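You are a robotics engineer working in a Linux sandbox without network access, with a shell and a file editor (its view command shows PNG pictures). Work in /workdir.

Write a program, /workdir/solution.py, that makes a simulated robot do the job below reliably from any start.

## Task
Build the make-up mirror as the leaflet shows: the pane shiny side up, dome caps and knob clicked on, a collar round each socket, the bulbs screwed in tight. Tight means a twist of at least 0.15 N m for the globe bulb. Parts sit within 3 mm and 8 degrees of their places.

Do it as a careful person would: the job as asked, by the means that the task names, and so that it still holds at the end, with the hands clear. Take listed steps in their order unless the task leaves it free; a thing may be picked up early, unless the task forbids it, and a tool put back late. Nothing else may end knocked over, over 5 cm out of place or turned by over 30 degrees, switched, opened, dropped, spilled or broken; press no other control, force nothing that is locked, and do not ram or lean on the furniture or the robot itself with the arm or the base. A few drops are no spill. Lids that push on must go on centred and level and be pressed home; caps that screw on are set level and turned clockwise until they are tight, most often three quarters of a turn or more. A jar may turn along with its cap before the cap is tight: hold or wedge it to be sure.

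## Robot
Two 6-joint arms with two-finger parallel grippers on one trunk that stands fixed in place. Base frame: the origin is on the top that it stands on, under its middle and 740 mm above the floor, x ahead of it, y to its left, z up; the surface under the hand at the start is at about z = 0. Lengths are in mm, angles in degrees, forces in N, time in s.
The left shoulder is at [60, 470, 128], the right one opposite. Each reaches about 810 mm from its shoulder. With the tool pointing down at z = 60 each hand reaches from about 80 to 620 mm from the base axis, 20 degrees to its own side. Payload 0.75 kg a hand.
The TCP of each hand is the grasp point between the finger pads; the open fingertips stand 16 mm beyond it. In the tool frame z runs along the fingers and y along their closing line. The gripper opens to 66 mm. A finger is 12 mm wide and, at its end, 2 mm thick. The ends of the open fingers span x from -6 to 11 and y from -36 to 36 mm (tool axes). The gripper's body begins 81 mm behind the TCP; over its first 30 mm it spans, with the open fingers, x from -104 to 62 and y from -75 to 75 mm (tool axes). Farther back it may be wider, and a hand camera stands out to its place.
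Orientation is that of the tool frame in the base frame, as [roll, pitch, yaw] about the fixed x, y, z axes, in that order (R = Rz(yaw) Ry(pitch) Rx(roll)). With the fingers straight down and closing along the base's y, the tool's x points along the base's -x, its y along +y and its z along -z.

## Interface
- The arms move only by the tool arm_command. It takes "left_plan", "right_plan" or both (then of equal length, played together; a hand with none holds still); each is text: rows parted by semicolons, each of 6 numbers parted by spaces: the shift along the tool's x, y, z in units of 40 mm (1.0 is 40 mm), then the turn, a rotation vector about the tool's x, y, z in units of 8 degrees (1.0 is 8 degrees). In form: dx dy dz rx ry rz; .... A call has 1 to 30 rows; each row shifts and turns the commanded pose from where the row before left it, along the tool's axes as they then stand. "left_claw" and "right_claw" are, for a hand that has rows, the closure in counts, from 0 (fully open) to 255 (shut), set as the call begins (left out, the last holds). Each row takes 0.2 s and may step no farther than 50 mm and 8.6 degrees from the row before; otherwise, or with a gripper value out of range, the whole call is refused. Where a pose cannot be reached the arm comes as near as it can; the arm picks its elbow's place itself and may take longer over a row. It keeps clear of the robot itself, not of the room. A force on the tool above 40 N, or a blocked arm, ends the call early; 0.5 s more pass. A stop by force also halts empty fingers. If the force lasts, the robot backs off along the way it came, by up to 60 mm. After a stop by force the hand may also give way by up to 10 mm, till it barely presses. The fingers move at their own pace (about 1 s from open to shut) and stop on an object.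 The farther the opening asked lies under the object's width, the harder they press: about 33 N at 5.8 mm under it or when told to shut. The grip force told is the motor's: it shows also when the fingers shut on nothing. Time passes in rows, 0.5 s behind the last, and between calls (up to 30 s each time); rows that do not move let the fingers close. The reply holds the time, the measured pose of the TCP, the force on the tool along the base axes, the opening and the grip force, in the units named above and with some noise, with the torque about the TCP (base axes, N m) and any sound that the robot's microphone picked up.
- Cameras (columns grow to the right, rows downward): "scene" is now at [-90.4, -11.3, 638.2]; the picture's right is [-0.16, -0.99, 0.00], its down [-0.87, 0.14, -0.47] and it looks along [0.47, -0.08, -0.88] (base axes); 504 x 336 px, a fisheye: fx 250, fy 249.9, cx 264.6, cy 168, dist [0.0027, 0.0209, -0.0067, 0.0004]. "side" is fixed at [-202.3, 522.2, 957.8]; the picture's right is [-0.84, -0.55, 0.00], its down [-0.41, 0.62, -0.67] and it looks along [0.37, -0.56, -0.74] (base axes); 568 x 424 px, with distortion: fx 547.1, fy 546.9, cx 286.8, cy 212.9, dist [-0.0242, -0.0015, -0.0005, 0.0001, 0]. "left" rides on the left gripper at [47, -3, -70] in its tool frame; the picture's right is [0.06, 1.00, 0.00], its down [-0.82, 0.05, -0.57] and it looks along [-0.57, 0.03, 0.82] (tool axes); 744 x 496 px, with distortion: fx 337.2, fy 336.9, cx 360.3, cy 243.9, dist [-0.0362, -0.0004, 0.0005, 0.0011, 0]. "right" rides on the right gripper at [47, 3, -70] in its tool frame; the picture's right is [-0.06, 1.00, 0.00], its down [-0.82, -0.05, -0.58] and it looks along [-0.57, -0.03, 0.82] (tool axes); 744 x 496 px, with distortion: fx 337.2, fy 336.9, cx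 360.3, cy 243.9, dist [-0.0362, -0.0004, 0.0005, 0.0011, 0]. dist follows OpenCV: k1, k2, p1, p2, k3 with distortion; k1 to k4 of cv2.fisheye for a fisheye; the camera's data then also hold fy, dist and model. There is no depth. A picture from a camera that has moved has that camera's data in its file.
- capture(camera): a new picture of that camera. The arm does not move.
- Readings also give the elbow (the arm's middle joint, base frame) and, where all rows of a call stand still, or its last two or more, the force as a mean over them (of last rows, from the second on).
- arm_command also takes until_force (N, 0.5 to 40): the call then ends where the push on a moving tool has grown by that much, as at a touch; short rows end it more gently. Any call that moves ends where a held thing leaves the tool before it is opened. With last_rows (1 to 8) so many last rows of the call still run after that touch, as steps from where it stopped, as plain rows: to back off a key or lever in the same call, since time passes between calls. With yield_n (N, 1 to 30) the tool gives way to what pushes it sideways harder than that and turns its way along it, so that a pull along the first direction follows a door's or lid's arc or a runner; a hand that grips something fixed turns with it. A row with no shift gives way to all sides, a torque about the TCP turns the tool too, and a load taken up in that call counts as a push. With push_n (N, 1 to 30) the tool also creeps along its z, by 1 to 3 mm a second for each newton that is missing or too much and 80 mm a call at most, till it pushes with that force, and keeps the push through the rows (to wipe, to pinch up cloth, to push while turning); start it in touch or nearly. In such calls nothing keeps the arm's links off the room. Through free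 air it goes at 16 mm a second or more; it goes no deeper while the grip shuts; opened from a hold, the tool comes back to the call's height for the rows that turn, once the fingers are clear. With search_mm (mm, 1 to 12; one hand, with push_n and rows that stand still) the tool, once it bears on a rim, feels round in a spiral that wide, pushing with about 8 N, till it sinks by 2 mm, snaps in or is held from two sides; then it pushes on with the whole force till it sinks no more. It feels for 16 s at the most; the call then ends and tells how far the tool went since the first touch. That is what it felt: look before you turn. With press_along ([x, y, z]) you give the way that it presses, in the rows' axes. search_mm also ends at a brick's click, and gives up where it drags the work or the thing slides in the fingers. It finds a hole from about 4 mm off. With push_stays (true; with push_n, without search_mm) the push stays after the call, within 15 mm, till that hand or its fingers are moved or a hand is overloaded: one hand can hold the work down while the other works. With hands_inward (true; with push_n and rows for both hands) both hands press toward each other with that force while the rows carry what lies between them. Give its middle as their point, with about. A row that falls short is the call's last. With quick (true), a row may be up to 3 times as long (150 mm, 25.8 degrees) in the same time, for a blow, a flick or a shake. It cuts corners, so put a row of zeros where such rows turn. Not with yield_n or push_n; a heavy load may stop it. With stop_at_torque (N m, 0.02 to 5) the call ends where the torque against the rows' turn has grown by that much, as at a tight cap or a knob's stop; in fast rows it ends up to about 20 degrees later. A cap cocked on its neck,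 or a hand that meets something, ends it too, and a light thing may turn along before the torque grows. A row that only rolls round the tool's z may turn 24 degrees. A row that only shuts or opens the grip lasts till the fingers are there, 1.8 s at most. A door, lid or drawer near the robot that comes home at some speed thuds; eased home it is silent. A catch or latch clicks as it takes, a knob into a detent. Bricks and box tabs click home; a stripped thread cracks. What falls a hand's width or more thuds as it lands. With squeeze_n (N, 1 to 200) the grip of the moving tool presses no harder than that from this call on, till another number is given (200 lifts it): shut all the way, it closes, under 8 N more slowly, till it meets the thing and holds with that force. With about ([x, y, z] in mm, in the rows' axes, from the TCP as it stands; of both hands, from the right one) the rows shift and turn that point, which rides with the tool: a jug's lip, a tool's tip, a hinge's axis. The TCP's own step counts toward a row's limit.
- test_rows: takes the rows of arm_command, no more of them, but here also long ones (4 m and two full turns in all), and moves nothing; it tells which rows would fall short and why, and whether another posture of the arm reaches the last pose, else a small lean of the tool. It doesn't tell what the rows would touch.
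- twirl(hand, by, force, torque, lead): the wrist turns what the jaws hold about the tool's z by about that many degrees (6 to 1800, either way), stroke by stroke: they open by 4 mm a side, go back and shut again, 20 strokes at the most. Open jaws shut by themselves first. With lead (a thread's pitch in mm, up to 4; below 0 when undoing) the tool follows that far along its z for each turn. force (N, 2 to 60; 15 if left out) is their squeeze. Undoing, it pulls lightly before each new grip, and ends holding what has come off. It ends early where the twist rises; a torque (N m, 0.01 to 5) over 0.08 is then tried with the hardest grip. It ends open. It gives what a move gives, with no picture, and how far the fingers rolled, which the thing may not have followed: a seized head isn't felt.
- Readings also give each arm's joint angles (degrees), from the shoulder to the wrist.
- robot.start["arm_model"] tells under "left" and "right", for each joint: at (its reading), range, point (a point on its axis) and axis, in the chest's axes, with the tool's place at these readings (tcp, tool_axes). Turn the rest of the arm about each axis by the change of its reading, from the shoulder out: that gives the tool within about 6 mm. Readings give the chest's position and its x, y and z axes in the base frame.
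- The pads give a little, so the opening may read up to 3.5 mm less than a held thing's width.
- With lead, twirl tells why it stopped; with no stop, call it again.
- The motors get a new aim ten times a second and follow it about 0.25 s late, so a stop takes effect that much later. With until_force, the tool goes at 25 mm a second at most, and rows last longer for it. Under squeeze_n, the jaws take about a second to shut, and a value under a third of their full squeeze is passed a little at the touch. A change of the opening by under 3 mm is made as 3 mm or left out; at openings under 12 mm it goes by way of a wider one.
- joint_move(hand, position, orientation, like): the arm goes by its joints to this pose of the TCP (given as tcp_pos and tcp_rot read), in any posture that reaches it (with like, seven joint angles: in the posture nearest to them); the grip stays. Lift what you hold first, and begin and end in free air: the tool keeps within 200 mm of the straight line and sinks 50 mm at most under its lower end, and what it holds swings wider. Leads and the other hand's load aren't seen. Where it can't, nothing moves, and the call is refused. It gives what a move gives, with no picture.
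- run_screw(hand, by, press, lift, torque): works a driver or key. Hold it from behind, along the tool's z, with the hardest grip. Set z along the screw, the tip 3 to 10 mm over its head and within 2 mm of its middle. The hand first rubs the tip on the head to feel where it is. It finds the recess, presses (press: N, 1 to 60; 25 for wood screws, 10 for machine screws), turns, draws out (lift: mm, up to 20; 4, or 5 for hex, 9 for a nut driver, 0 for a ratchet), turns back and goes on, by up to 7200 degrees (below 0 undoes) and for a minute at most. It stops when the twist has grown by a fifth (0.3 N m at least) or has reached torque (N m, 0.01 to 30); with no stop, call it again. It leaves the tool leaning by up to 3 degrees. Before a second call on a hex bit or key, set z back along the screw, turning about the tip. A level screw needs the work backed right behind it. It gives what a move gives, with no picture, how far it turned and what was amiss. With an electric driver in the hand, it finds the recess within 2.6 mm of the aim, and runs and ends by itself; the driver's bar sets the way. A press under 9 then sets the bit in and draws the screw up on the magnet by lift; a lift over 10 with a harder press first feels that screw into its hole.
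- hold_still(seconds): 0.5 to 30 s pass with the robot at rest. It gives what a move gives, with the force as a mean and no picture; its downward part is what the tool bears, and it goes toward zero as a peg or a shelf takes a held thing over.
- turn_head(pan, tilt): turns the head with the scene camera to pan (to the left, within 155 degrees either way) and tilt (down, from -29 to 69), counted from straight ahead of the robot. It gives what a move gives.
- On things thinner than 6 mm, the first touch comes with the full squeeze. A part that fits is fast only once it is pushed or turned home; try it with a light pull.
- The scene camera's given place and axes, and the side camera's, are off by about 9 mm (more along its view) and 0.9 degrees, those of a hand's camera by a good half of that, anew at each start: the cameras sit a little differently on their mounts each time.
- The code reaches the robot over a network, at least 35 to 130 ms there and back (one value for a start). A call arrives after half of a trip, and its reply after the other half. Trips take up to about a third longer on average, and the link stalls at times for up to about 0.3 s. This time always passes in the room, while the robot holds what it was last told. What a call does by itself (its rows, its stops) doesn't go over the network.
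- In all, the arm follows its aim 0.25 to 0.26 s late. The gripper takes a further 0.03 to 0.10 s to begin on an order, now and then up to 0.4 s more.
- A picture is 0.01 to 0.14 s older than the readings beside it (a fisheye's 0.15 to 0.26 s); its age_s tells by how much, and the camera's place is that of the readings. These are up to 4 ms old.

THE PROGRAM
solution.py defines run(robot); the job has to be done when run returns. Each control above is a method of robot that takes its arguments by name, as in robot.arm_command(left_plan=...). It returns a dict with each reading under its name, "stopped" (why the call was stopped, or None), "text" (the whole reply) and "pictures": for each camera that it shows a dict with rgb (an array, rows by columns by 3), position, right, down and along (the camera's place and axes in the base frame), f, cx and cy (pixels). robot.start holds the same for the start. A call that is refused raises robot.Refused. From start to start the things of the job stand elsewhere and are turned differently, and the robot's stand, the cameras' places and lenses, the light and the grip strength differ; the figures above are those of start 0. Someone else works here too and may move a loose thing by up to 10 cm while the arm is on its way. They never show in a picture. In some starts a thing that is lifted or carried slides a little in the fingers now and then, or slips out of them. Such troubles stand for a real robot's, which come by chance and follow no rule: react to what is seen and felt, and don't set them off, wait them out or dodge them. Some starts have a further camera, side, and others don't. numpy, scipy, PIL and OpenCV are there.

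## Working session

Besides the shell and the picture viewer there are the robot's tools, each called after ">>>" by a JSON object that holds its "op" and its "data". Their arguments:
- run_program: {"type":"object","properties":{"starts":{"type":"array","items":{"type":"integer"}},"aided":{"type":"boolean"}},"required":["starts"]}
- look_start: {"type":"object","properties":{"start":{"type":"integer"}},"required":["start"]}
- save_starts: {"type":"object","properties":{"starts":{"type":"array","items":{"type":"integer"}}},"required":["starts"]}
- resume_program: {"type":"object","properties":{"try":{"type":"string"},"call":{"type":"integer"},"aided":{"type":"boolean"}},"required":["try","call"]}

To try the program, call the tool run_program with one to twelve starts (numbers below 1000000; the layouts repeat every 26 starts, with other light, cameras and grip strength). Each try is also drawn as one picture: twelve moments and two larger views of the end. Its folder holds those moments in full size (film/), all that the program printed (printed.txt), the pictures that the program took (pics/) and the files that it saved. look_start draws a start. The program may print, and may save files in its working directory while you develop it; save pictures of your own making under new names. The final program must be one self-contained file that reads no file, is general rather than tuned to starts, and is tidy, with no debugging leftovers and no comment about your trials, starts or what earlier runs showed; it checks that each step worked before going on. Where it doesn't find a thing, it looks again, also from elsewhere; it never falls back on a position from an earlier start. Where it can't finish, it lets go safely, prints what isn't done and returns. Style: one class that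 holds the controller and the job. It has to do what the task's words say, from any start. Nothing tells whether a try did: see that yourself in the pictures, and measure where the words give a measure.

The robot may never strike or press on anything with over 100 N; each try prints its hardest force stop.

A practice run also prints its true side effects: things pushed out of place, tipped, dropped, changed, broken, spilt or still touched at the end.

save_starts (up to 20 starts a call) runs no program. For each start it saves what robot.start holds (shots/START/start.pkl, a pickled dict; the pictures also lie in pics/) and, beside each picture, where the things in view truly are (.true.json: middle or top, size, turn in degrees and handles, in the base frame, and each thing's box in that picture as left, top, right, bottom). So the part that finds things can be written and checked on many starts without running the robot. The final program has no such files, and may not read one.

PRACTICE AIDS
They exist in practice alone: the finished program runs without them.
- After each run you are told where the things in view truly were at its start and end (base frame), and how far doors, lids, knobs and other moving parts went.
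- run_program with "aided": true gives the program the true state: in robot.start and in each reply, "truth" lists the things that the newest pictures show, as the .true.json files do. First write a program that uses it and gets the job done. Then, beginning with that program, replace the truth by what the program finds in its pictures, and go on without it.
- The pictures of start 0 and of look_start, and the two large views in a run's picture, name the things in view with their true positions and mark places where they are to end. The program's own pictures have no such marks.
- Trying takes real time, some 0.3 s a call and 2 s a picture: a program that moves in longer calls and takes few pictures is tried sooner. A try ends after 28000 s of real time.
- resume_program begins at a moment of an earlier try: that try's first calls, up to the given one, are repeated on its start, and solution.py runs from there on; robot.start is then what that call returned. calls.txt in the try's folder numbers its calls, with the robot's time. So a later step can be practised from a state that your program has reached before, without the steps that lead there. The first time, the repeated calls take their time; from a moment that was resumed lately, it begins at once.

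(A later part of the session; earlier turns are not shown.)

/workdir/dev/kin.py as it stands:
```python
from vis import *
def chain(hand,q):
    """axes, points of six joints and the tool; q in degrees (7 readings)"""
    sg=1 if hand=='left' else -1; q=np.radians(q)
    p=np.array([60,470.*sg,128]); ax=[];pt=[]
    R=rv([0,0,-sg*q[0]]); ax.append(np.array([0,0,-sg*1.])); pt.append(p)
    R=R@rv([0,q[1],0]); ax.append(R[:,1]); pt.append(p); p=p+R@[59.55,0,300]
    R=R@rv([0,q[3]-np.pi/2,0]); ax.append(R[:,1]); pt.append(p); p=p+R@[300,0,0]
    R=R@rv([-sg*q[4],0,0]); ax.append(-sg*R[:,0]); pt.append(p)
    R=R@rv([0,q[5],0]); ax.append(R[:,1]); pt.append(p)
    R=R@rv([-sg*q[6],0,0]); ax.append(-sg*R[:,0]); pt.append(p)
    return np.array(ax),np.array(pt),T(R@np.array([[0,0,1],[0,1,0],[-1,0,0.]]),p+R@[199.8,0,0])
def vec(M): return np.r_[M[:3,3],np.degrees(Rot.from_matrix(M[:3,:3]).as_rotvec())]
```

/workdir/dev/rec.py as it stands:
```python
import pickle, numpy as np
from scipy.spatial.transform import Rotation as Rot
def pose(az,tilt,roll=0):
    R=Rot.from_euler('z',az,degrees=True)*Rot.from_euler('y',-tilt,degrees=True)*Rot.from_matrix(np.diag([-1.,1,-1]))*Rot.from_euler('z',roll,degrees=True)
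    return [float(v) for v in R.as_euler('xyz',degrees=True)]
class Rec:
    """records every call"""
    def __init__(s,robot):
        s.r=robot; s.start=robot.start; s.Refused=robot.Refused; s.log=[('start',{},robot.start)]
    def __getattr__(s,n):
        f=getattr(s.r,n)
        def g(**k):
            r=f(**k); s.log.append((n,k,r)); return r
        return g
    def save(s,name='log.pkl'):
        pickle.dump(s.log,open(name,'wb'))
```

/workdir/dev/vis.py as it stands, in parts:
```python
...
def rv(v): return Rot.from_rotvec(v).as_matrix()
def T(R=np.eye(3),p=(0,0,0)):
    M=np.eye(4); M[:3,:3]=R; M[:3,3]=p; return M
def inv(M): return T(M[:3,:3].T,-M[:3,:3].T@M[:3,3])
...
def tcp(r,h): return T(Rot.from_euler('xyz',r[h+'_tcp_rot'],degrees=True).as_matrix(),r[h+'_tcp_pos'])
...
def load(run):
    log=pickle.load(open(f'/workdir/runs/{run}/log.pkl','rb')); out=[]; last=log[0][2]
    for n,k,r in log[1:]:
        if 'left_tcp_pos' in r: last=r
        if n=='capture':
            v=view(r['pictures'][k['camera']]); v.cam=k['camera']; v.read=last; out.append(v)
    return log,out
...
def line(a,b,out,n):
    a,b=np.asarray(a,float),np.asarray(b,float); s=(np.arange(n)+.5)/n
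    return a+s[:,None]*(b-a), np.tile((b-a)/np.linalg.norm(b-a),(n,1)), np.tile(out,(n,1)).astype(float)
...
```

```bash
cd /workdir; cat $(ls -d runs/* | tail -1)/printed.txt | grep -v '^left_\|^chest\|^head\|elbow' | tr -d ',' | sed 's/  */ /g'
```

```text
goal [420 -60 140]
jm 1.4 [416.8 -61.9 132.3] [-178.9 -1.1 -179.8] [-14.3 -16.5 -4.1] 
hold 3.0 [417.3 -61.5 132.1] [-179.0 -1.0 -179.8] [-12.6 -14.9 -3.3] [-14.0 -15.63 -3.62] 
hold 4.6 [417.5 -61.4 132.2] [-179.0 -0.9 -179.8] [-11.8 -12.9 -2.7] [-12.52 -13.92 -3.03] 
hold 6.1 [417.6 -61.3 132.2] [-179.1 -0.9 -179.8] [-11.4 -12.2 -2.5] [-11.42 -12.75 -2.49] 
zero 6.9 [417.7 -61.2 132.2] [-179.1 -0.9 -179.8] [-10.2 -12.4 -2.3] [-10.47 -11.81 -1.88] 
zero 7.7 [417.8 -61.2 132.2] [-179.1 -0.9 -179.8] [-10.2 -11.1 -2.3] [-10.28 -11.24 -2.46] 
zero 8.4 [417.8 -61.1 132.1] [-179.1 -0.9 -179.8] [-9.3 -10.9 -1.5] [-9.85 -10.51 -1.72] 
ax0 1 9.2 [418.3 -60.8 131.7] [-179.3 -0.8 -179.8] [7.1 8.1 4.9] 
ax0 1 10.0 [418.3 -60.8 130.6] [-179.2 -0.8 -179.8] [7.9 9.3 4.2] 
ax0 1 10.8 [417.7 -61.6 127.5] [-179.0 -1.0 -179.8] [10.5 12.1 3.9] 
ax0 1 11.6 [416.9 -61.5 126.9] [-178.9 -1.1 -179.7] [13.0 13.9 5.3] 
ax0 1 12.3 [415.9 -61.4 125.5] [-178.8 -1.2 -179.7] [14.2 15.2 4.5] 
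ax0 -1 13.1 [415.6 -61.4 125.1] [-178.7 -1.2 -179.8] [0.6 2.0 -2.0] 
ax0 -1 13.9 [415.8 -61.2 125.7] [-178.7 -1.2 -179.7] [-9.3 -11.1 -6.4] 
ax0 -1 14.7 [416.2 -61.0 126.3] [-178.8 -1.1 -179.7] [-9.8 -11.7 -5.5] 
ax0 -1 15.4 [417.1 -60.3 128.8] [-179.1 -0.9 -179.7] [-13.2 -14.4 -5.1] 
ax0 -1 16.2 [417.5 -60.4 129.3] [-179.1 -0.9 -179.8] [-13.9 -14.6 -5.9] 
ax1 1 17.0 [417.9 -60.0 131.6] [-179.2 -0.8 -179.8] [-16.5 -18.2 -6.0] 
ax1 1 17.8 [418.8 -58.9 131.6] [-179.2 -0.8 -179.8] [-16.0 -18.7 -5.7] 
ax1 1 18.5 [419.1 -58.5 131.2] [-179.2 -0.8 -179.8] [-16.8 -19.9 -6.4] 
ax1 1 19.3 [419.7 -57.7 131.5] [-179.2 -0.8 -179.8] [-16.0 -17.8 -6.2] 
ax1 1 20.1 [419.9 -57.5 131.1] [-179.2 -0.8 -179.8] [-15.7 -19.4 -6.4] 
ax1 -1 20.9 [419.9 -57.4 131.1] [-179.2 -0.8 -179.8] [-12.1 -14.6 -3.9] 
ax1 -1 21.6 [419.8 -57.5 131.0] [-179.2 -0.8 -179.8] [-2.2 -3.4 -0.2] 
ax1 -1 22.4 [419.3 -58.4 128.3] [-179.0 -1.0 -179.8] [10.5 11.7 5.0] 
ax1 -1 23.3 [419.1 -58.7 127.6] [-178.9 -1.1 -179.8] [11.8 13.4 5.1] 
ax1 -1 24.0 [418.5 -59.3 124.8] [-178.7 -1.3 -179.8] [14.9 16.5 4.9] 
ax2 1 24.8 [418.7 -59.2 124.8] [-178.7 -1.2 -179.8] [13.0 15.4 3.9] 
ax2 1 25.6 [418.9 -58.9 124.6] [-178.8 -1.2 -179.8] [12.4 14.8 4.8] 
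ax2 1 26.4 [418.1 -59.7 120.5] [-178.6 -1.4 -179.8] [14.2 15.4 3.6] 
ax2 1 27.1 [418.2 -59.5 120.1] [-178.6 -1.3 -179.8] [14.4 16.2 5.1] 
ax2 1 27.9 [418.4 -59.6 119.2] [-178.7 -1.3 -179.8] [14.3 17.1 4.6] 
ax2 -1 28.7 [418.4 -59.6 119.3] [-178.7 -1.3 -179.8] [5.6 6.4 -0.6] 
ax2 -1 29.5 [418.2 -59.9 119.4] [-178.6 -1.3 -179.8] [-0.3 -0.5 -3.9] 
ax2 -1 30.2 [418.1 -60.1 119.6] [-178.5 -1.4 -179.8] [-0.7 -0.3 -3.3] 
ax2 -1 31.0 [418.2 -60.1 119.9] [-178.5 -1.4 -179.8] [0.2 0.0 -3.7] 
ax2 -1 31.8 [418.1 -61.1 121.3] [-178.4 -1.5 -179.8] [-4.8 -4.8 -6.1] 
down 33.0 [418.6 -61.2 94.5] [-178.7 -1.3 -179.8] [13.3 15.0 3.2] 
up 34.1 [417.5 -61.8 118.5] [-178.2 -1.7 -179.7] [-2.4 -3.5 -5.9] 
down 35.3 [418.4 -61.2 94.3] [-178.7 -1.3 -179.8] [13.2 14.6 2.8] 
hold 40.9 [418.3 -61.5 94.4] [-178.7 -1.3 -179.8] [10.6 10.8 1.4] [11.37 13.24 2.29] 
goal [300 -420 140]
jm 43.2 [299.9 -419.3 136.7] [-179.7 -1.1 179.9] [10.2 3.6 1.9] 
hold 44.7 [299.1 -419.6 135.8] [-179.7 -1.1 179.9] [9.5 2.8 2.5] [9.76 2.53 2.36] 
hold 46.3 [298.9 -419.6 135.7] [-179.7 -1.1 179.9] [9.4 3.1 1.0] [8.95 2.13 1.91] 
hold 47.9 [298.8 -419.7 135.6] [-179.7 -1.1 179.9] [8.3 2.0 0.9] [8.07 1.8 1.66] 
zero 48.6 [298.7 -419.7 135.6] [-179.7 -1.1 179.9] [7.3 2.3 1.0] [7.7 2.08 1.23] 
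zero 49.4 [298.7 -419.7 135.5] [-179.7 -1.1 179.9] [7.2 1.7 0.8] [7.25 1.81 1.24] 
zero 50.2 [298.6 -419.8 135.5] [-179.7 -1.1 179.9] [7.5 1.3 0.5] [7.03 1.62 0.71] 
ax0 1 51.0 [298.6 -419.8 135.5] [-179.7 -1.1 179.9] [9.0 1.0 1.4] 
ax0 1 51.8 [297.8 -419.9 135.8] [-179.7 -1.0 179.9] [9.5 2.7 2.4] 
ax0 1 52.6 [297.5 -419.9 136.1] [-179.7 -1.0 179.9] [10.1 1.8 1.6] 
ax0 1 53.3 [296.6 -420.4 136.5] [-179.7 -0.8 179.9] [10.2 1.9 1.0] 
ax0 1 54.1 [295.1 -420.4 135.9] [-179.7 -0.9 179.9] [9.2 1.1 1.9] 
ax0 -1 54.9 [294.9 -420.3 135.9] [-179.7 -1.0 179.9] [8.1 1.8 -0.6] 
ax0 -1 55.7 [294.9 -420.4 135.9] [-179.7 -1.0 179.9] [3.5 1.1 0.2] 
ax0 -1 56.5 [294.9 -420.4 136.0] [-179.7 -0.9 179.9] [-0.5 0.0 -0.4] 
ax0 -1 57.2 [294.9 -420.4 136.0] [-179.7 -0.9 179.9] [-3.6 -0.2 -1.2] 
ax0 -1 58.0 [295.1 -420.3 135.9] [-179.7 -1.0 179.9] [-7.2 -1.2 -2.6] 
ax1 1 58.8 [295.2 -420.3 136.0] [-179.7 -1.0 179.9] [-7.2 -0.5 -2.3] 
ax1 1 59.6 [295.6 -419.4 135.5] [-179.7 -1.0 179.9] [-7.3 -1.5 -2.7] 
ax1 1 60.4 [295.4 -418.2 135.7] [-179.6 -1.0 179.9] [-6.5 -1.6 -2.0] 
ax1 1 61.1 [295.3 -417.4 135.5] [-179.6 -1.0 180.0] [-7.4 -2.7 -1.2] 
ax1 1 61.9 [295.4 -416.7 135.5] [-179.6 -1.0 180.0] [-6.7 -1.8 -1.8] 
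ax1 -1 62.7 [295.6 -416.6 135.6] [-179.6 -1.0 180.0] [-7.0 -1.4 -1.1] 
ax1 -1 63.5 [295.9 -417.2 135.7] [-179.7 -1.0 179.9] [-3.9 0.2 -3.9] 
ax1 -1 64.2 [296.2 -417.8 135.8] [-179.7 -1.0 179.9] [-3.4 -0.3 -1.0] 
ax1 -1 65.0 [296.4 -418.7 135.8] [-179.7 -1.0 179.9] [-4.5 -0.6 -1.4] 
ax1 -1 65.8 [296.7 -419.6 135.9] [-179.7 -0.9 179.9] [-2.4 0.5 -1.0] 
ax2 1 66.6 [297.0 -420.1 136.0] [-179.7 -0.9 179.9] [0.3 0.2 1.0] 
ax2 1 67.4 [297.9 -420.1 135.8] [-179.7 -0.7 179.9] [0.0 -1.4 2.6] 
ax2 1 68.1 [298.5 -419.7 135.7] [-179.8 -0.4 179.9] [1.6 -1.0 3.1] 
ax2 1 68.9 [299.3 -419.4 135.2] [-179.8 -0.3 179.9] [-0.2 -0.1 5.0] 
ax2 1 69.7 [299.6 -419.8 134.9] [-179.8 -0.3 179.9] [1.8 1.1 5.5] 
ax2 -1 70.5 [299.5 -419.8 134.8] [-179.8 -0.3 179.9] [0.5 0.1 2.7] 
ax2 -1 71.2 [299.5 -419.9 134.7] [-179.8 -0.3 179.9] [-0.7 0.4 1.5] 
ax2 -1 72.0 [298.6 -420.2 134.6] [-179.8 -0.5 179.9] [2.4 1.2 0.2] 
ax2 -1 72.8 [298.1 -420.4 134.6] [-179.7 -0.7 179.9] [0.6 -0.2 -2.5] 
ax2 -1 73.6 [297.5 -420.8 134.8] [-179.7 -0.9 179.9] [-1.5 0.0 -4.1] 
down 74.7 [299.6 -419.9 110.6] [-179.8 -0.2 179.9] [0.7 0.7 5.5] 
up 75.9 [296.0 -421.0 131.8] [-179.5 -1.6 179.9] [1.6 -0.5 -6.6] 
down 77.1 [299.2 -420.2 110.5] [-179.8 -0.2 179.9] [1.0 0.7 6.1] 
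hold 82.7 [298.5 -420.3 109.5] [-179.8 -0.4 179.9] [-0.4 -0.2 3.4] [0.43 0.16 4.77] 
Traceback (most recent call last):
 File "solution.py" line 17 in run
 pr('jm'R.joint_move(hand=hposition=[150-6060]orientation=pose(600)))
 ~~~~~~~~~~~~^^^^^^^^^^^^^^^^^^^^^^^^^^^^^^^^^^^^^^^^^^^^^^^^^^^^^
 File "/workdir/dev/rec.py" line 13 in g
 r=f(**k); s.log.append((nkr)); return r
Refused: it found no way there; nothing moved
```

```bash
cd /workdir; cat >> dev/kin.py <<'E'
def ik(hand,M,like):
    """7 readings for tool pose M nearest to like; None if out of reach"""
    sg=1 if hand=='left' else -1
    w=M[:3,3]-199.8*M[:3,2]-[60,470*sg,128]; az=np.arctan2(w[1],w[0]); r=np.hypot(w[0],w[1]); L=np.hypot(r,w[2]); a=np.hypot(59.55,300)
    if L>a+299.9: return None
    q2=np.pi/2-np.arctan2(w[2],r)-np.arccos((a*a+L*L-300**2)/(2*a*L))-np.arctan2(59.55,300)
    q4=np.pi-np.arccos((a*a+300**2-L*L)/(600*a))+np.arctan2(59.55,300)
    W=(rv([0,0,az])@rv([0,q2+q4-np.pi/2,0])).T@M[:3,:3]@np.array([[0,0,1],[0,1,0],[-1,0,0.]]).T
    best=None
    for s in(1,-1):
        b=s*np.arccos(np.clip(W[0,0],-1,1)); c=np.arctan2(s*W[1,0],-s*W[2,0]); d=np.arctan2(s*W[0,1],s*W[0,2])
        q=np.degrees([-sg*az,q2,0,q4,-sg*c,b,-sg*d])
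        if best is None or abs(q-like).sum()<abs(best-like).sum(): best=q
    return best
def qread(r,h):
    q=np.array(r[h+'_joint angles']); M=tcp(r,h); ax,pt,F=chain(h,q)
    J=np.vstack([np.cross(ax,F[:3,3]-pt).T/57.296,ax.T]); e=np.r_[M[:3,3]-F[:3,3],np.degrees(Rot.from_matrix(M[:3,:3]@F[:3,:3].T).as_rotvec())]
    w=np.array([10,10,10,25,25,25.]); d=np.linalg.lstsq(np.vstack([J*w[:,None],np.eye(6)*25]),np.r_[e*w,np.zeros(6)],rcond=None)[0]
    q[[0,1,3,4,5,6]]+=d; return q
E
cat > solution.py <<'E'
import sys; sys.path.insert(0,'/workdir/dev')
from rec import *
from kin import *
def run(robot):
    R=Rec(robot); rng=np.random.default_rng(1); cmd={}; out=[]
    def row(A,B):
        v=vec(inv(A)@B); return ' '.join('%.5f'%x for x in np.r_[v[:3]/40,v[3:]/8])
    try:
      for p,tl in (([300,420,200],0),([420,130,160],0),([250,200,180],0),([600,500,200],20),([220,600,200],0),([330,250,200],50)):
        Q={}
        for h,sg in(('left',1),('right',-1)):
            pp=[p[0],sg*p[1],p[2]]; o=pose(np.degrees(np.arctan2(pp[1]-sg*470,pp[0]-60))*(tl>0),tl)
            r=R.joint_move(hand=h,position=pp,orientation=o); cmd[h]=T(Rot.from_euler('xyz',o,degrees=True).as_matrix(),pp); Q[h]=ik(h,cmd[h],np.array(r[h+'_joint angles']))
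        out.append((dict(Q),r,'jm'))
        for i in range(24):
            k={}
            for h in Q:
                q=Q[h]+rng.uniform(-1,1,7)*[1,1,0,1,1.5,1.5,2]*(1.2 if i%4==0 else 0.5); M=chain(h,q)[2]; k[h+'_plan']=row(cmd[h],M)+';0 0 0 0 0 0'*(i%2); cmd[h]=M; Q[h]=q
            r=R.arm_command(**k); out.append((dict(Q),r,i%2))
      pickle.dump(out,open('id.pkl','wb'))
      h='right'
      def pr(tag,r): print('%-6s'%tag,r['time'],r[h+'_tcp_pos'],r[h+'_tcp_rot'],r[h+'_force'],r['stopped'] or '')
      def rows(tag,rs,**k):
        r=R.arm_command(right_plan=';'.join(' '.join('%.4f'%x for x in np.r_[np.array(d[:3])/40,np.array(d[3:] or [0,0,0])/8]) for d in rs),**k); pr(tag,r); return r
      pr('jm',R.joint_move(hand=h,position=[450,-520,160],orientation=pose(0,0)))
      pr('jm',R.joint_move(hand=h,position=[400,-540,60],orientation=pose(0,0)))
      rows('shut',[[0,0,0]],right_claw=255)
      r=rows('touch',[[0,0,10]]*7,until_force=4); print(r['text'][:200])
      for i in range(6): rows('press',[[0,0,3]])
      r=rows('up',[[0,0,-10]]*3)
      r=rows('push',[[0,0,0]]*10,push_n=10); print(r['text'][:200],r['text'][-300:])
      r=rows('zero',[[0,0,0]])
      r=rows('up',[[0,0,-10]]*3)
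    finally: R.save()
E
```

```text
(no output)
```

>>> {"op": "run_program", "data": {"starts": [6]}}

```text
start 6: the program ran to its end; ended at 167 s after 170 calls; force stops 0; side effects: none; picture: runs/006_start6/film.png
truly, at the start (base frame, mm): mirror frame middle [345.0, 50.0, 31.0], turned -90.0 degrees; mirror pane middle [415.0, 349.0, 33.0], turned -74.0 degrees; socket collar middle [86.0, -333.0, 8.0], turned -109.0 degrees; socket collar middle [256.0, -173.0, 8.0], turned -25.0 degrees; socket collar middle [159.0, -312.0, 8.0], turned -91.0 degrees; socket collar middle [82.0, -105.0, 8.0], turned 63.0 degrees; socket collar middle [220.0, -270.0, 8.0], turned 169.0 degrees; socket collar middle [268.0, -442.0, 8.0], turned -78.0 degrees; dome cap middle [124.0, 303.0, 8.0], turned 8.0 degrees; dome cap middle [358.0, 253.0, 8.0], turned -151.0 degrees; dome cap middle [530.0, 171.0, 8.0], turned -19.0 degrees; dome cap middle [330.0, 486.0, 8.0], turned -158.0 degrees; dimmer knob middle [507.0, 251.0, 9.0], turned -17.0 degrees; globe bulb middle [321.0, -215.0, 18.0], turned -114.0 degrees; globe bulb middle [625.0, -304.0, 18.0], turned 107.0 degrees; globe bulb middle [96.0, -238.0, 18.0], turned -73.0 degrees
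truly, at the end (base frame, mm): mirror frame middle [345.0, 50.0, 31.0], turned -90.0 degrees; mirror pane middle [415.0, 349.0, 33.0], turned -74.0 degrees; socket collar middle [86.0, -333.0, 8.0], turned -109.0 degrees; socket collar middle [256.0, -173.0, 8.0], turned -25.0 degrees; socket collar middle [159.0, -312.0, 8.0], turned -91.0 degrees; socket collar middle [82.0, -105.0, 8.0], turned 63.0 degrees; socket collar middle [220.0, -270.0, 8.0], turned 169.0 degrees; socket collar middle [268.0, -442.0, 8.0], turned -78.0 degrees; dome cap middle [124.0, 303.0, 8.0], turned 8.0 degrees; dome cap middle [358.0, 253.0, 8.0], turned -151.0 degrees; dome cap middle [530.0, 171.0, 8.0], turned -19.0 degrees; dome cap middle [330.0, 486.0, 8.0], turned -158.0 degrees; dimmer knob middle [507.0, 251.0, 9.0], turned -17.0 degrees; globe bulb middle [321.0, -215.0, 18.0], turned -114.0 degrees; globe bulb middle [625.0, -304.0, 18.0], turned 107.0 degrees; globe bulb middle [96.0, -238.0, 18.0], turned -73.0 degrees
jm     152.5 [446.5, -519.3, 154.2] [179.9, -0.8, 179.9] [-12.0, 1.2, -4.0] 
jm     153.7 [399.1, -538.9, 54.8] [179.8, -1.0, 179.9] [8.9, -1.5, -0.3] 
shut   155.3 [398.4, -538.7, 54.4] [179.7, -1.0, -179.9] [3.8, -0.9, -1.1] 
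touch  156.4 [397.4, -538.6, 53.1] [179.7, -1.1, -179.9] [-4.1, 1.4, -3.2] stopped in row 2 (right hand): the force on the tool changed by as much as was asked; the commanded pose now lies on the row's line, as far along as the tool got
time: 156.4
left_tcp_pos: [328.5, 237.0, 201.6]
left_tcp_rot: [176.2, 48.8, 134.8]
left_force: [-0.2, 0.4, -1.8]
left_ft_torque: [-0.25, -0.2, 0.0]
left_gripper_width: 66.0
left_grasp_force: 0.1
left_
press  157.2 [398.3, -539.0, 53.3] [179.7, -0.8, -179.9] [3.9, -1.0, 2.7] 
press  157.9 [399.6, -539.7, 52.3] [179.8, -0.3, -179.9] [1.7, 0.3, 5.0] 
press  158.7 [399.0, -539.4, 49.5] [179.8, -0.3, -179.9] [1.5, 0.5, 5.7] 
press  159.5 [399.3, -539.4, 46.8] [179.8, -0.4, -179.9] [2.5, -0.1, 5.0] 
press  160.3 [399.4, -539.4, 43.6] [179.8, -0.4, -179.9] [1.9, -0.1, 5.6] 
press  161.1 [399.4, -539.4, 40.7] [179.8, -0.3, -179.9] [2.8, -0.6, 5.2] 
up     162.2 [394.2, -538.5, 59.1] [179.5, -2.0, -179.9] [0.5, 0.2, -7.7] 
push   164.8 [400.0, -539.6, 29.0] [179.8, -0.3, -179.9] [1.6, 0.1, 5.8] 
time: 164.8
left_tcp_pos: [328.5, 237.1, 201.7]
left_tcp_rot: [176.2, 48.8, 134.8]
left_force: [0.2, 0.9, -1.0]
left_mean force: [0.2, 0.56, -1.19]
left_ft_torque: [-0.16, -0.11, -0.02]
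left_gripper_w ce: 24.0
right_joint angles: [-11.6, 10.1, 0.0, 117.7, 0.1, 52.6, -11.9]
right_elbow: [168.9, -492.1, 412.9]
right joints allow a turn about the tool's z of: [180.0, -160.0]
chest position: [0.1, -0.2, 128.1]
chest axes: [[1.0, 0.0, 0.0], [0.0, 1.0, 0.0], [0.0, 0.0, 1.0]]
head pan, tilt: [6.6, 52.5]
zero   165.6 [399.9, -539.6, 28.8] [179.8, -0.4, -179.9] [1.5, 0.4, 5.1] 
up     166.8 [394.2, -538.7, 47.7] [179.5, -2.0, -179.9] [0.3, 0.8, -8.4]
```

```bash
cd /workdir/dev; cat > a6.py <<'E'
from kin import *
import glob,sys
np.set_printoptions(precision=2,suppress=True,linewidth=170)
out=pickle.load(open(sorted(glob.glob('../runs/*/id.pkl'))[-1],'rb'))
im=np.full((2*330,6*240,3),255,np.uint8); col=[(0,0,0),(255,0,0),(0,150,0),(0,0,255),(200,0,200),(0,160,200)]
for hi,h in enumerate(('left','right')):
    q=np.array([qread(r,h) for Q,r,t in out])[:,[0,1,3,4,5,6]]; c=np.array([Q[h] for Q,r,t in out])[:,[0,1,3,4,5,6]]; e=c-q; d=np.diff(q,axis=0,prepend=q[:1])
    for j in range(6):
        cv2.line(im,(j*240,hi*330+165),(j*240+240,hi*330+165),(200,200,200)); cv2.line(im,(j*240+120,0),(j*240+120,660),(200,200,200))
        for y in(-1,-.5,.5,1): cv2.line(im,(j*240,int(hi*330+165-y*130)),(j*240+240,int(hi*330+165-y*130)),(235,235,235))
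        for i in range(len(q)):
            if out[i][2]!='jm': cv2.circle(im,(int(j*240+120+np.clip(d[i,j],-1.4,1.4)*80),int(hi*330+165-e[i,j]*130)),2,col[i//25],-1 if out[i][2] else 1)
    for p in range(6): print(h,p,q[p*25],'e jm',e[p*25])
cv2.imwrite('../tmp/a.png',im)
E
python3 a6.py
```

```text
left 0 [ 11.81 -20.35 116.91   0.19  84.74  11.9 ] e jm [-0.05 -0.93 -0.01 -0.19 -0.35 -0.13]
left 1 [43.46 28.78 63.06 -0.19 89.05 43.33] e jm [-0.09 -0.35 -0.79  0.19  0.25  0.03]
left 2 [ 54.69  -3.41 104.65   0.15  80.3   54.57] e jm [ 0.18 -1.3   0.06 -0.15 -0.29  0.29]
left 3 [-3.35 23.46 66.3   0.04 71.59 -0.18] e jm [ 0.17 -0.34 -0.81 -0.04 -0.2   0.18]
left 4 [-38.95 -28.25 122.76  -0.22  86.09 -39.07] e jm [-0.14 -0.72 -0.06  0.22  0.18 -0.03]
left 5 [ 38.94 -28.22 136.51   0.54  22.37  -0.77] e jm [ 0.24 -0.2  -0.28 -0.54 -0.18  0.77]
right 0 [ 12.02 -20.31 116.68   0.02  84.88  12.16] e jm [-0.25 -0.97  0.22 -0.02 -0.5  -0.39]
right 1 [43.49 28.78 63.13 -0.25 89.23 43.35] e jm [-0.13 -0.35 -0.86  0.25  0.07  0.02]
right 2 [ 54.6   -3.42 104.66   0.07  80.27  54.69] e jm [ 0.26 -1.3   0.05 -0.07 -0.27  0.18]
right 3 [-3.3  23.34 66.58 -0.1  71.6   0.31] e jm [ 0.12 -0.21 -1.09  0.1  -0.22 -0.31]
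right 4 [-39.04 -28.41 122.65   0.11  86.05 -38.92] e jm [-0.06 -0.56  0.04 -0.11  0.22 -0.17]
right 5 [ 39.1  -28.41 136.09  -0.18  22.9    0.22] e jm [ 0.07 -0.01  0.14  0.18 -0.71 -0.22]
```

View /workdir/tmp/a.png

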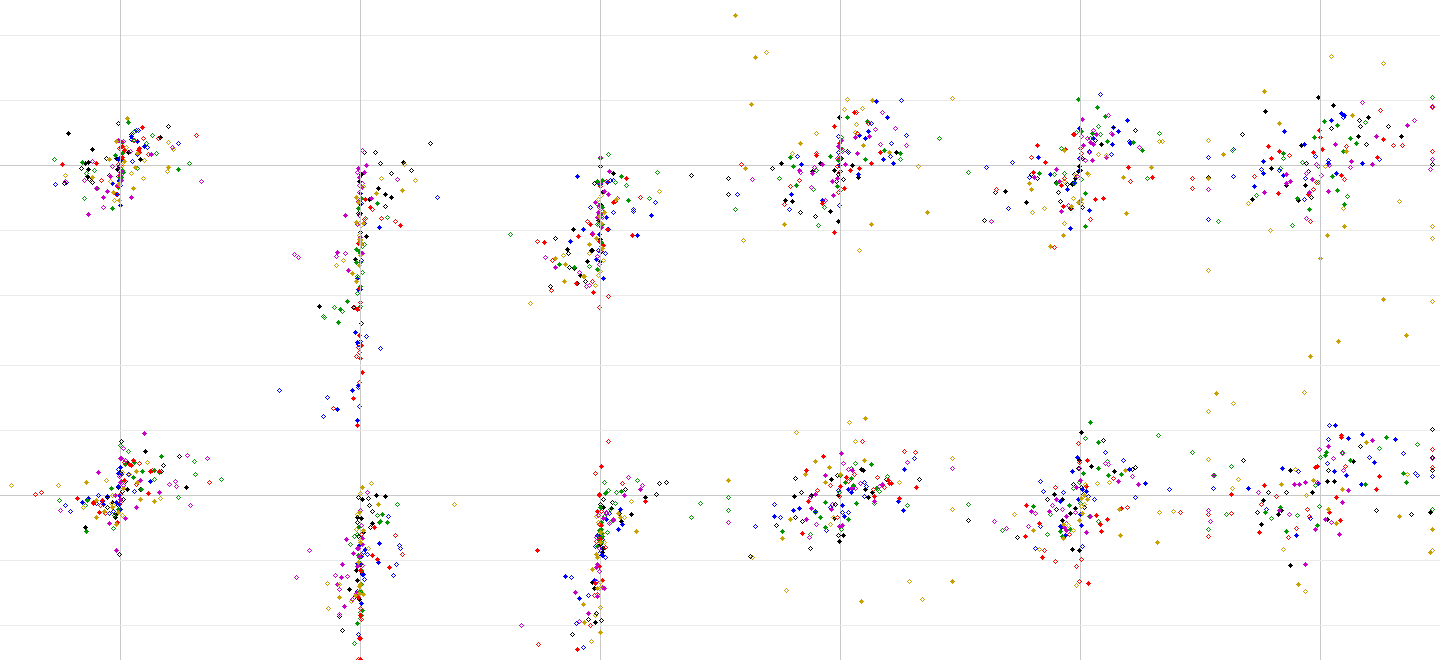

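```bash
cd /workdir/dev; cat > a7.py <<'E'
from kin import *
import glob,sys
np.set_printoptions(precision=2,suppress=True,linewidth=190)
out=pickle.load(open(sorted(glob.glob('../runs/*/id.pkl'))[-1],'rb'))
h='right'; I=[0,1,3,4,5,6]
def tau(r):
    ax,pt,F=chain(h,r[h+'_joint angles']); return -(np.cross(ax,F[:3,3]-pt)@r[h+'_force']/1000+ax@r[h+'_ft_torque'])
q=np.array([qread(r,h) for Q,r,t in out])[:,I]; c=np.array([Q[h] for Q,r,t in out])[:,I]; t=np.array([tau(r) for Q,r,t in out])
for i in range(25,50): print(i,'c',c[i,:3]-c[25,:3],'q',q[i,:3]-c[25,:3],'e',c[i,:3]-q[i,:3],'tau',t[i,:3],'| e',c[i,3:]-q[i,3:],t[i,3:])
E
python3 a7.py
```

```text
25 c [0. 0. 0.] q [0.13 0.35 0.86] e [-0.13 -0.35 -0.86] tau [-0.1  -1.69 -4.76] | e [0.25 0.07 0.02] [ 0.05 -3.12  0.02]
26 c [-0.62 -0.01 -0.05] q [-0.49  0.44  0.72] e [-0.13 -0.46 -0.77] tau [-0.16 -1.19 -3.69] | e [ 0.06 -0.41  0.16] [-0.08 -2.84 -0.  ]
27 c [-0.49 -0.02  0.28] q [-0.49  0.46  0.75] e [-0.   -0.47 -0.46] tau [ 0.18  0.4  -0.34] | e [-0.1   0.18  0.43] [-0.03 -0.43  0.02]
28 c [-0.32 -0.31  0.33] q [-0.51  0.43  0.81] e [ 0.2  -0.74 -0.48] tau [-0.33  1.36  2.72] | e [-0.1   0.1   0.32] [-0.16  1.49  0.01]
29 c [-0.34 -0.43  0.08] q [-0.5   0.46  0.74] e [ 0.16 -0.89 -0.66] tau [ 0.29 -0.85 -1.38] | e [-0.12  0.04  0.08] [ 0.03 -0.74  0.01]
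30 c [-0.85  0.65  0.43] q [-0.79  0.81  0.77] e [-0.07 -0.17 -0.34] tau [-0.23  1.37  0.75] | e [-0.18  0.26  0.05] [-0.16  0.04 -0.03]
31 c [-1.31  0.24  0.92] q [-1.26  0.85  1.03] e [-0.05 -0.61 -0.11] tau [0.31 1.66 1.39] | e [0.02 0.19 0.05] [ 0.23  0.54 -0.04]
32 c [-1.42  0.27  0.7 ] q [-1.41  0.88  1.02] e [-0.01 -0.61 -0.32] tau [ 0.44  0.16 -1.26] | e [-0.13 -0.03  0.53] [ 0.19 -1.15  0.03]
33 c [-1.37  0.35  0.91] q [-1.43  0.87  1.1 ] e [ 0.06 -0.53 -0.19] tau [ 0.16 -0.22 -1.93] | e [-0.08 -0.15  0.42] [ 0.09 -1.45  0.03]
34 c [-1.7   0.47 -0.28] q [-1.69  0.92  0.89] e [-0.   -0.44 -1.17] tau [ 0.   -1.75 -4.  ] | e [-0.24  0.33  0.18] [-0.23 -2.41  0.02]
35 c [-1.48  0.78 -0.16] q [-1.69  1.16  0.64] e [ 0.22 -0.38 -0.8 ] tau [ 0.38 -1.69 -4.97] | e [0.05 0.09 0.46] [ 0.19 -3.3   0.03]
36 c [-1.96  0.57 -0.64] q [-1.91  1.22  0.35] e [-0.05 -0.65 -0.99] tau [-0.23 -1.71 -3.63] | e [-0.28  0.02  0.43] [-0.25 -2.51  0.03]
37 c [-2.32  0.86 -0.72] q [-2.3   1.28 -0.09] e [-0.02 -0.42 -0.63] tau [ 0.1  -1.21 -3.96] | e [-0.17 -0.24  0.25] [-0.2  -3.05  0.01]
38 c [-2.74  1.38 -0.25] q [-2.7   1.77 -0.12] e [-0.03 -0.39 -0.13] tau [-0.01  1.09 -0.12] | e [-0.14  0.04  0.15] [ 0.07 -0.52  0.04]
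39 c [-2.8   1.48 -0.34] q [-2.74  2.   -0.1 ] e [-0.06 -0.52 -0.24] tau [ 0.33 -0.4  -2.  ] | e [ 0.04 -0.23  0.18] [ 0.16 -1.69 -0.02]
40 c [-2.47  1.91 -0.12] q [-2.63  2.45  0.02] e [ 0.16 -0.54 -0.14] tau [ 0.26 -0.31 -1.92] | e [-0.01 -0.01  0.24] [ 0.08 -1.33  0.05]
41 c [-2.15  1.71 -0.27] q [-2.26  2.47  0.04] e [ 0.11 -0.75 -0.3 ] tau [ 0.17 -0.13 -1.09] | e [-0.13 -0.31 -0.32] [-0.08 -1.12 -0.03]
42 c [-2.05  1.71 -0.42] q [-2.07  2.46  0.03] e [ 0.02 -0.76 -0.45] tau [-0.06 -0.13 -0.68] | e [ 0.28 -0.24 -0.18] [ 0.1  -0.77 -0.02]
43 c [-2.18  2.07 -0.29] q [-2.07  2.46  0.02] e [-0.11 -0.39 -0.31] tau [-0.1   0.53 -1.09] | e [0.19 0.03 0.15] [ 0.05 -1.19  0.06]
44 c [-2.34  2.26 -0.44] q [-2.2   2.88 -0.04] e [-0.14 -0.62 -0.4 ] tau [-0.26 -1.99 -4.98] | e [ 0.03 -0.4  -0.11] [-0.11 -3.25 -0.02]
45 c [-2.48  2.32 -0.08] q [-2.4   2.85  0.19] e [-0.07 -0.52 -0.27] tau [-0.08  1.97  2.59] | e [-0.12  0.29  0.09] [0.13 1.17 0.03]
46 c [-3.17  2.95 -0.8 ] q [-3.09  3.36 -0.16] e [-0.08 -0.41 -0.64] tau [-0.14 -1.08 -3.95] | e [-0.08 -0.02  0.15] [-0.19 -2.83  0.01]
47 c [-3.17  2.55 -0.51] q [-3.09  3.38 -0.2 ] e [-0.07 -0.84 -0.31] tau [-0.2   0.63  0.68] | e [-0.05 -0.04  0.21] [ 0.01  0.23 -0.02]
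48 c [-3.3   2.3  -0.57] q [-3.18  3.37 -0.16] e [-0.12 -1.07 -0.41] tau [-0.3   0.74  1.68] | e [0.09 0.02 0.29] [-0.    0.89 -0.02]
49 c [-3.02  2.04 -0.12] q [-3.19  3.36  0.11] e [ 0.17 -1.32 -0.23] tau [-0.07  1.25  4.34] | e [-0.17 -0.05  0.54] [0.1  2.98 0.03]
```

```bash
cd /workdir; cat > solution.py <<'E'
import sys; sys.path.insert(0,'/workdir/dev')
from rec import *
from kin import *
def run(robot):
    R=Rec(robot); rng=np.random.default_rng(1); cmd={}; out=[]; Q={}
    def row(A,B):
        v=vec(inv(A)@B); return ' '.join('%.6f'%x for x in np.r_[v[:3]/40,v[3:]/8])
    def st(d,tag):
        k={}
        for h in Q:
            q=Q[h]+d; M=chain(h,q)[2]; k[h+'_plan']=row(cmd[h],M); cmd[h]=M; Q[h]=q
        r=R.arm_command(**k); out.append((dict(Q),r,tag))
    for h,pp in(('left',[420,130,160]),('right',[300,-300,160])):
        o=pose(0,0); r=R.joint_move(hand=h,position=pp,orientation=o); cmd[h]=T(Rot.from_euler('xyz',o,degrees=True).as_matrix(),pp); Q[h]=ik(h,cmd[h],np.array(r[h+'_joint angles']))
    out.append((dict(Q),r,'jm')); u=np.array([1,1,0,1,1,1,1.])
    for i in range(30): st(u*0.06,0)
    for i in range(45): st(-u*0.06,0)
    for i in range(8): st(u*3,0); st(-u*3,0)
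    pickle.dump(out,open('id.pkl','wb'))
E
cat > dev/a8.py <<'E'
from kin import *
import glob,sys
out=pickle.load(open(sorted(glob.glob('../runs/*/id.pkl'))[-1],'rb')); I=[0,1,3,4,5,6]
im=np.full((2*400,6*250,3),255,np.uint8)
for hi,h in enumerate(('left','right')):
    q=np.array([qread(r,h) for Q,r,t in out])[:,I]; c=np.array([Q[h] for Q,r,t in out])[:,I]
    for j in range(6):
        for y in np.arange(-1,3,.5): cv2.line(im,(j*250,int(hi*400+290-y*100)),(j*250+240,int(hi*400+290-y*100)),(225,225,225))
        for i in range(len(q)):
            for a,col in((c,(255,0,0)),(q,(0,0,255))): cv2.circle(im,(int(j*250+i*2.6),int(hi*400+290-(a[i,j]-c[0,j]-(3 if i>75 and i%2==0 else 0)+(-1 if i>75 and i%2==0 else 0)*-1)*100)),1,col,-1)
cv2.imwrite('../tmp/a.png',im)
E
```

```text
(no output)
```

>>> {"op": "run_program", "data": {"starts": [6]}}

```text
start 6: the program crashed; ended at 62 s after 78 calls; force stops 0; side effects: none; picture: runs/007_start6/film.png
truly, at the start (base frame, mm): mirror frame middle [345.0, 50.0, 31.0], turned -90.0 degrees; mirror pane middle [415.0, 349.0, 33.0], turned -74.0 degrees; socket collar middle [86.0, -333.0, 8.0], turned -109.0 degrees; socket collar middle [256.0, -173.0, 8.0], turned -25.0 degrees; socket collar middle [159.0, -312.0, 8.0], turned -91.0 degrees; socket collar middle [82.0, -105.0, 8.0], turned 63.0 degrees; socket collar middle [220.0, -270.0, 8.0], turned 169.0 degrees; socket collar middle [268.0, -442.0, 8.0], turned -78.0 degrees; dome cap middle [124.0, 303.0, 8.0], turned 8.0 degrees; dome cap middle [358.0, 253.0, 8.0], turned -151.0 degrees; dome cap middle [530.0, 171.0, 8.0], turned -19.0 degrees; dome cap middle [330.0, 486.0, 8.0], turned -158.0 degrees; dimmer knob middle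 [507.0, 251.0, 9.0], turned -17.0 degrees; globe bulb middle [321.0, -215.0, 18.0], turned -114.0 degrees; globe bulb middle [625.0, -304.0, 18.0], turned 107.0 degrees; globe bulb middle [96.0, -238.0, 18.0], turned -73.0 degrees
truly, at the end (base frame, mm): mirror frame middle [345.0, 50.0, 31.0], turned -90.0 degrees; mirror pane middle [415.0, 349.0, 33.0], turned -74.0 degrees; socket collar middle [86.0, -333.0, 8.0], turned -109.0 degrees; socket collar middle [256.0, -173.0, 8.0], turned -25.0 degrees; socket collar middle [159.0, -312.0, 8.0], turned -91.0 degrees; socket collar middle [82.0, -105.0, 8.0], turned 63.0 degrees; socket collar middle [220.0, -270.0, 8.0], turned 169.0 degrees; socket collar middle [268.0, -442.0, 8.0], turned -78.0 degrees; dome cap middle [124.0, 303.0, 8.0], turned 8.0 degrees; dome cap middle [358.0, 253.0, 8.0], turned -151.0 degrees; dome cap middle [530.0, 171.0, 8.0], turned -19.0 degrees; dome cap middle [330.0, 486.0, 8.0], turned -158.0 degrees; dimmer knob middle [507.0, 251.0, 9.0], turned -17.0 degrees; globe bulb middle [321.0, -215.0, 18.0], turned -114.0 degrees; globe bulb middle [625.0, -304.0, 18.0], turned 107.0 degrees; globe bulb middle [96.0, -238.0, 18.0], turned -73.0 degrees
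Traceback (most recent call last):
  File "solution.py", line 18, in run
    for i in range(8): st(u*3,0); st(-u*3,0)
                       ~~^^^^^^^
  File "solution.py", line 12, in st
    r=R.arm_command(**k); out.append((dict(Q),r,tag))
  File "/workdir/dev/rec.py", line 13, in g
    r=f(**k); s.log.append((n,k,r)); return r
Refused: row 1 steps farther than a row can; nothing moved
```

```bash
cd /workdir/dev; python3 a8.py
```

```text
(no output)
```

View /workdir/tmp/a.png

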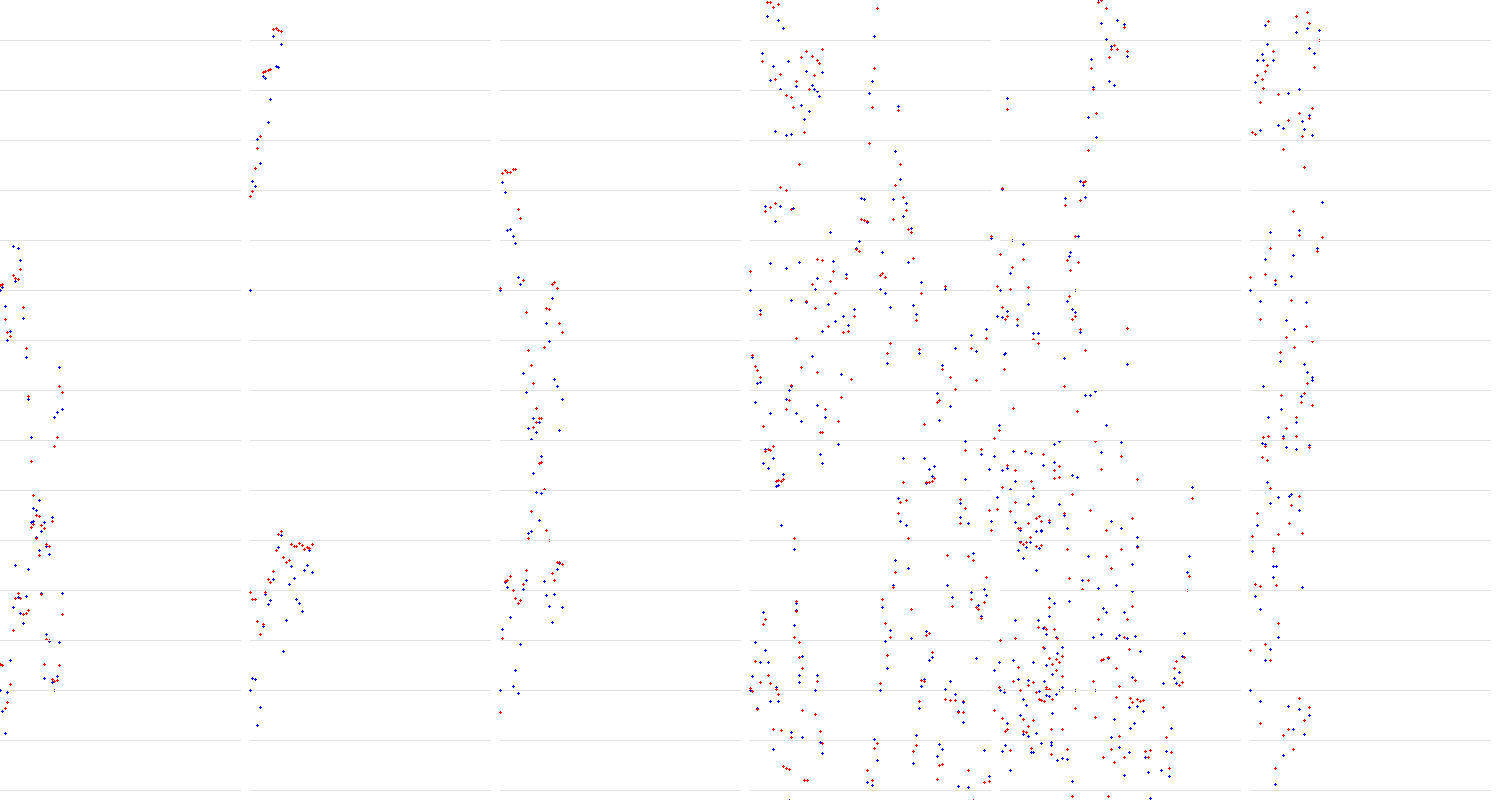

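```bash
cd /workdir; sed -i 's/st(u\*3,0); st(-u\*3,0)/st(u*1.5,0); st(-u*1.5,0)/' solution.py; sed -i 's/-(3 if i>75 and i%2==0 else 0)+(-1 if i>75 and i%2==0 else 0)\*-1//' dev/a8.py
```

```text
(no output)
```

>>> {"op": "run_program", "data": {"starts": [6]}}

```text
start 6: the program ran to its end; ended at 76 s after 93 calls; force stops 0; side effects: none; picture: runs/008_start6/film.png
truly, at the start (base frame, mm): mirror frame middle [345.0, 50.0, 31.0], turned -90.0 degrees; mirror pane middle [415.0, 349.0, 33.0], turned -74.0 degrees; socket collar middle [86.0, -333.0, 8.0], turned -109.0 degrees; socket collar middle [256.0, -173.0, 8.0], turned -25.0 degrees; socket collar middle [159.0, -312.0, 8.0], turned -91.0 degrees; socket collar middle [82.0, -105.0, 8.0], turned 63.0 degrees; socket collar middle [220.0, -270.0, 8.0], turned 169.0 degrees; socket collar middle [268.0, -442.0, 8.0], turned -78.0 degrees; dome cap middle [124.0, 303.0, 8.0], turned 8.0 degrees; dome cap middle [358.0, 253.0, 8.0], turned -151.0 degrees; dome cap middle [530.0, 171.0, 8.0], turned -19.0 degrees; dome cap middle [330.0, 486.0, 8.0], turned -158.0 degrees; dimmer knob middle [507.0, 251.0, 9.0], turned -17.0 degrees; globe bulb middle [321.0, -215.0, 18.0], turned -114.0 degrees; globe bulb middle [625.0, -304.0, 18.0], turned 107.0 degrees; globe bulb middle [96.0, -238.0, 18.0], turned -73.0 degrees
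truly, at the end (base frame, mm): mirror frame middle [345.0, 50.0, 31.0], turned -90.0 degrees; mirror pane middle [415.0, 349.0, 33.0], turned -74.0 degrees; socket collar middle [86.0, -333.0, 8.0], turned -109.0 degrees; socket collar middle [256.0, -173.0, 8.0], turned -25.0 degrees; socket collar middle [159.0, -312.0, 8.0], turned -91.0 degrees; socket collar middle [82.0, -105.0, 8.0], turned 63.0 degrees; socket collar middle [220.0, -270.0, 8.0], turned 169.0 degrees; socket collar middle [268.0, -442.0, 8.0], turned -78.0 degrees; dome cap middle [124.0, 303.0, 8.0], turned 8.0 degrees; dome cap middle [358.0, 253.0, 8.0], turned -151.0 degrees; dome cap middle [530.0, 171.0, 8.0], turned -19.0 degrees; dome cap middle [330.0, 486.0, 8.0], turned -158.0 degrees; dimmer knob middle [507.0, 251.0, 9.0], turned -17.0 degrees; globe bulb middle [321.0, -215.0, 18.0], turned -114.0 degrees; globe bulb middle [625.0, -304.0, 18.0], turned 107.0 degrees; globe bulb middle [96.0, -238.0, 18.0], turned -73.0 degrees
```

```bash
cd /workdir/dev; python3 a8.py
```

```text
(no output)
```

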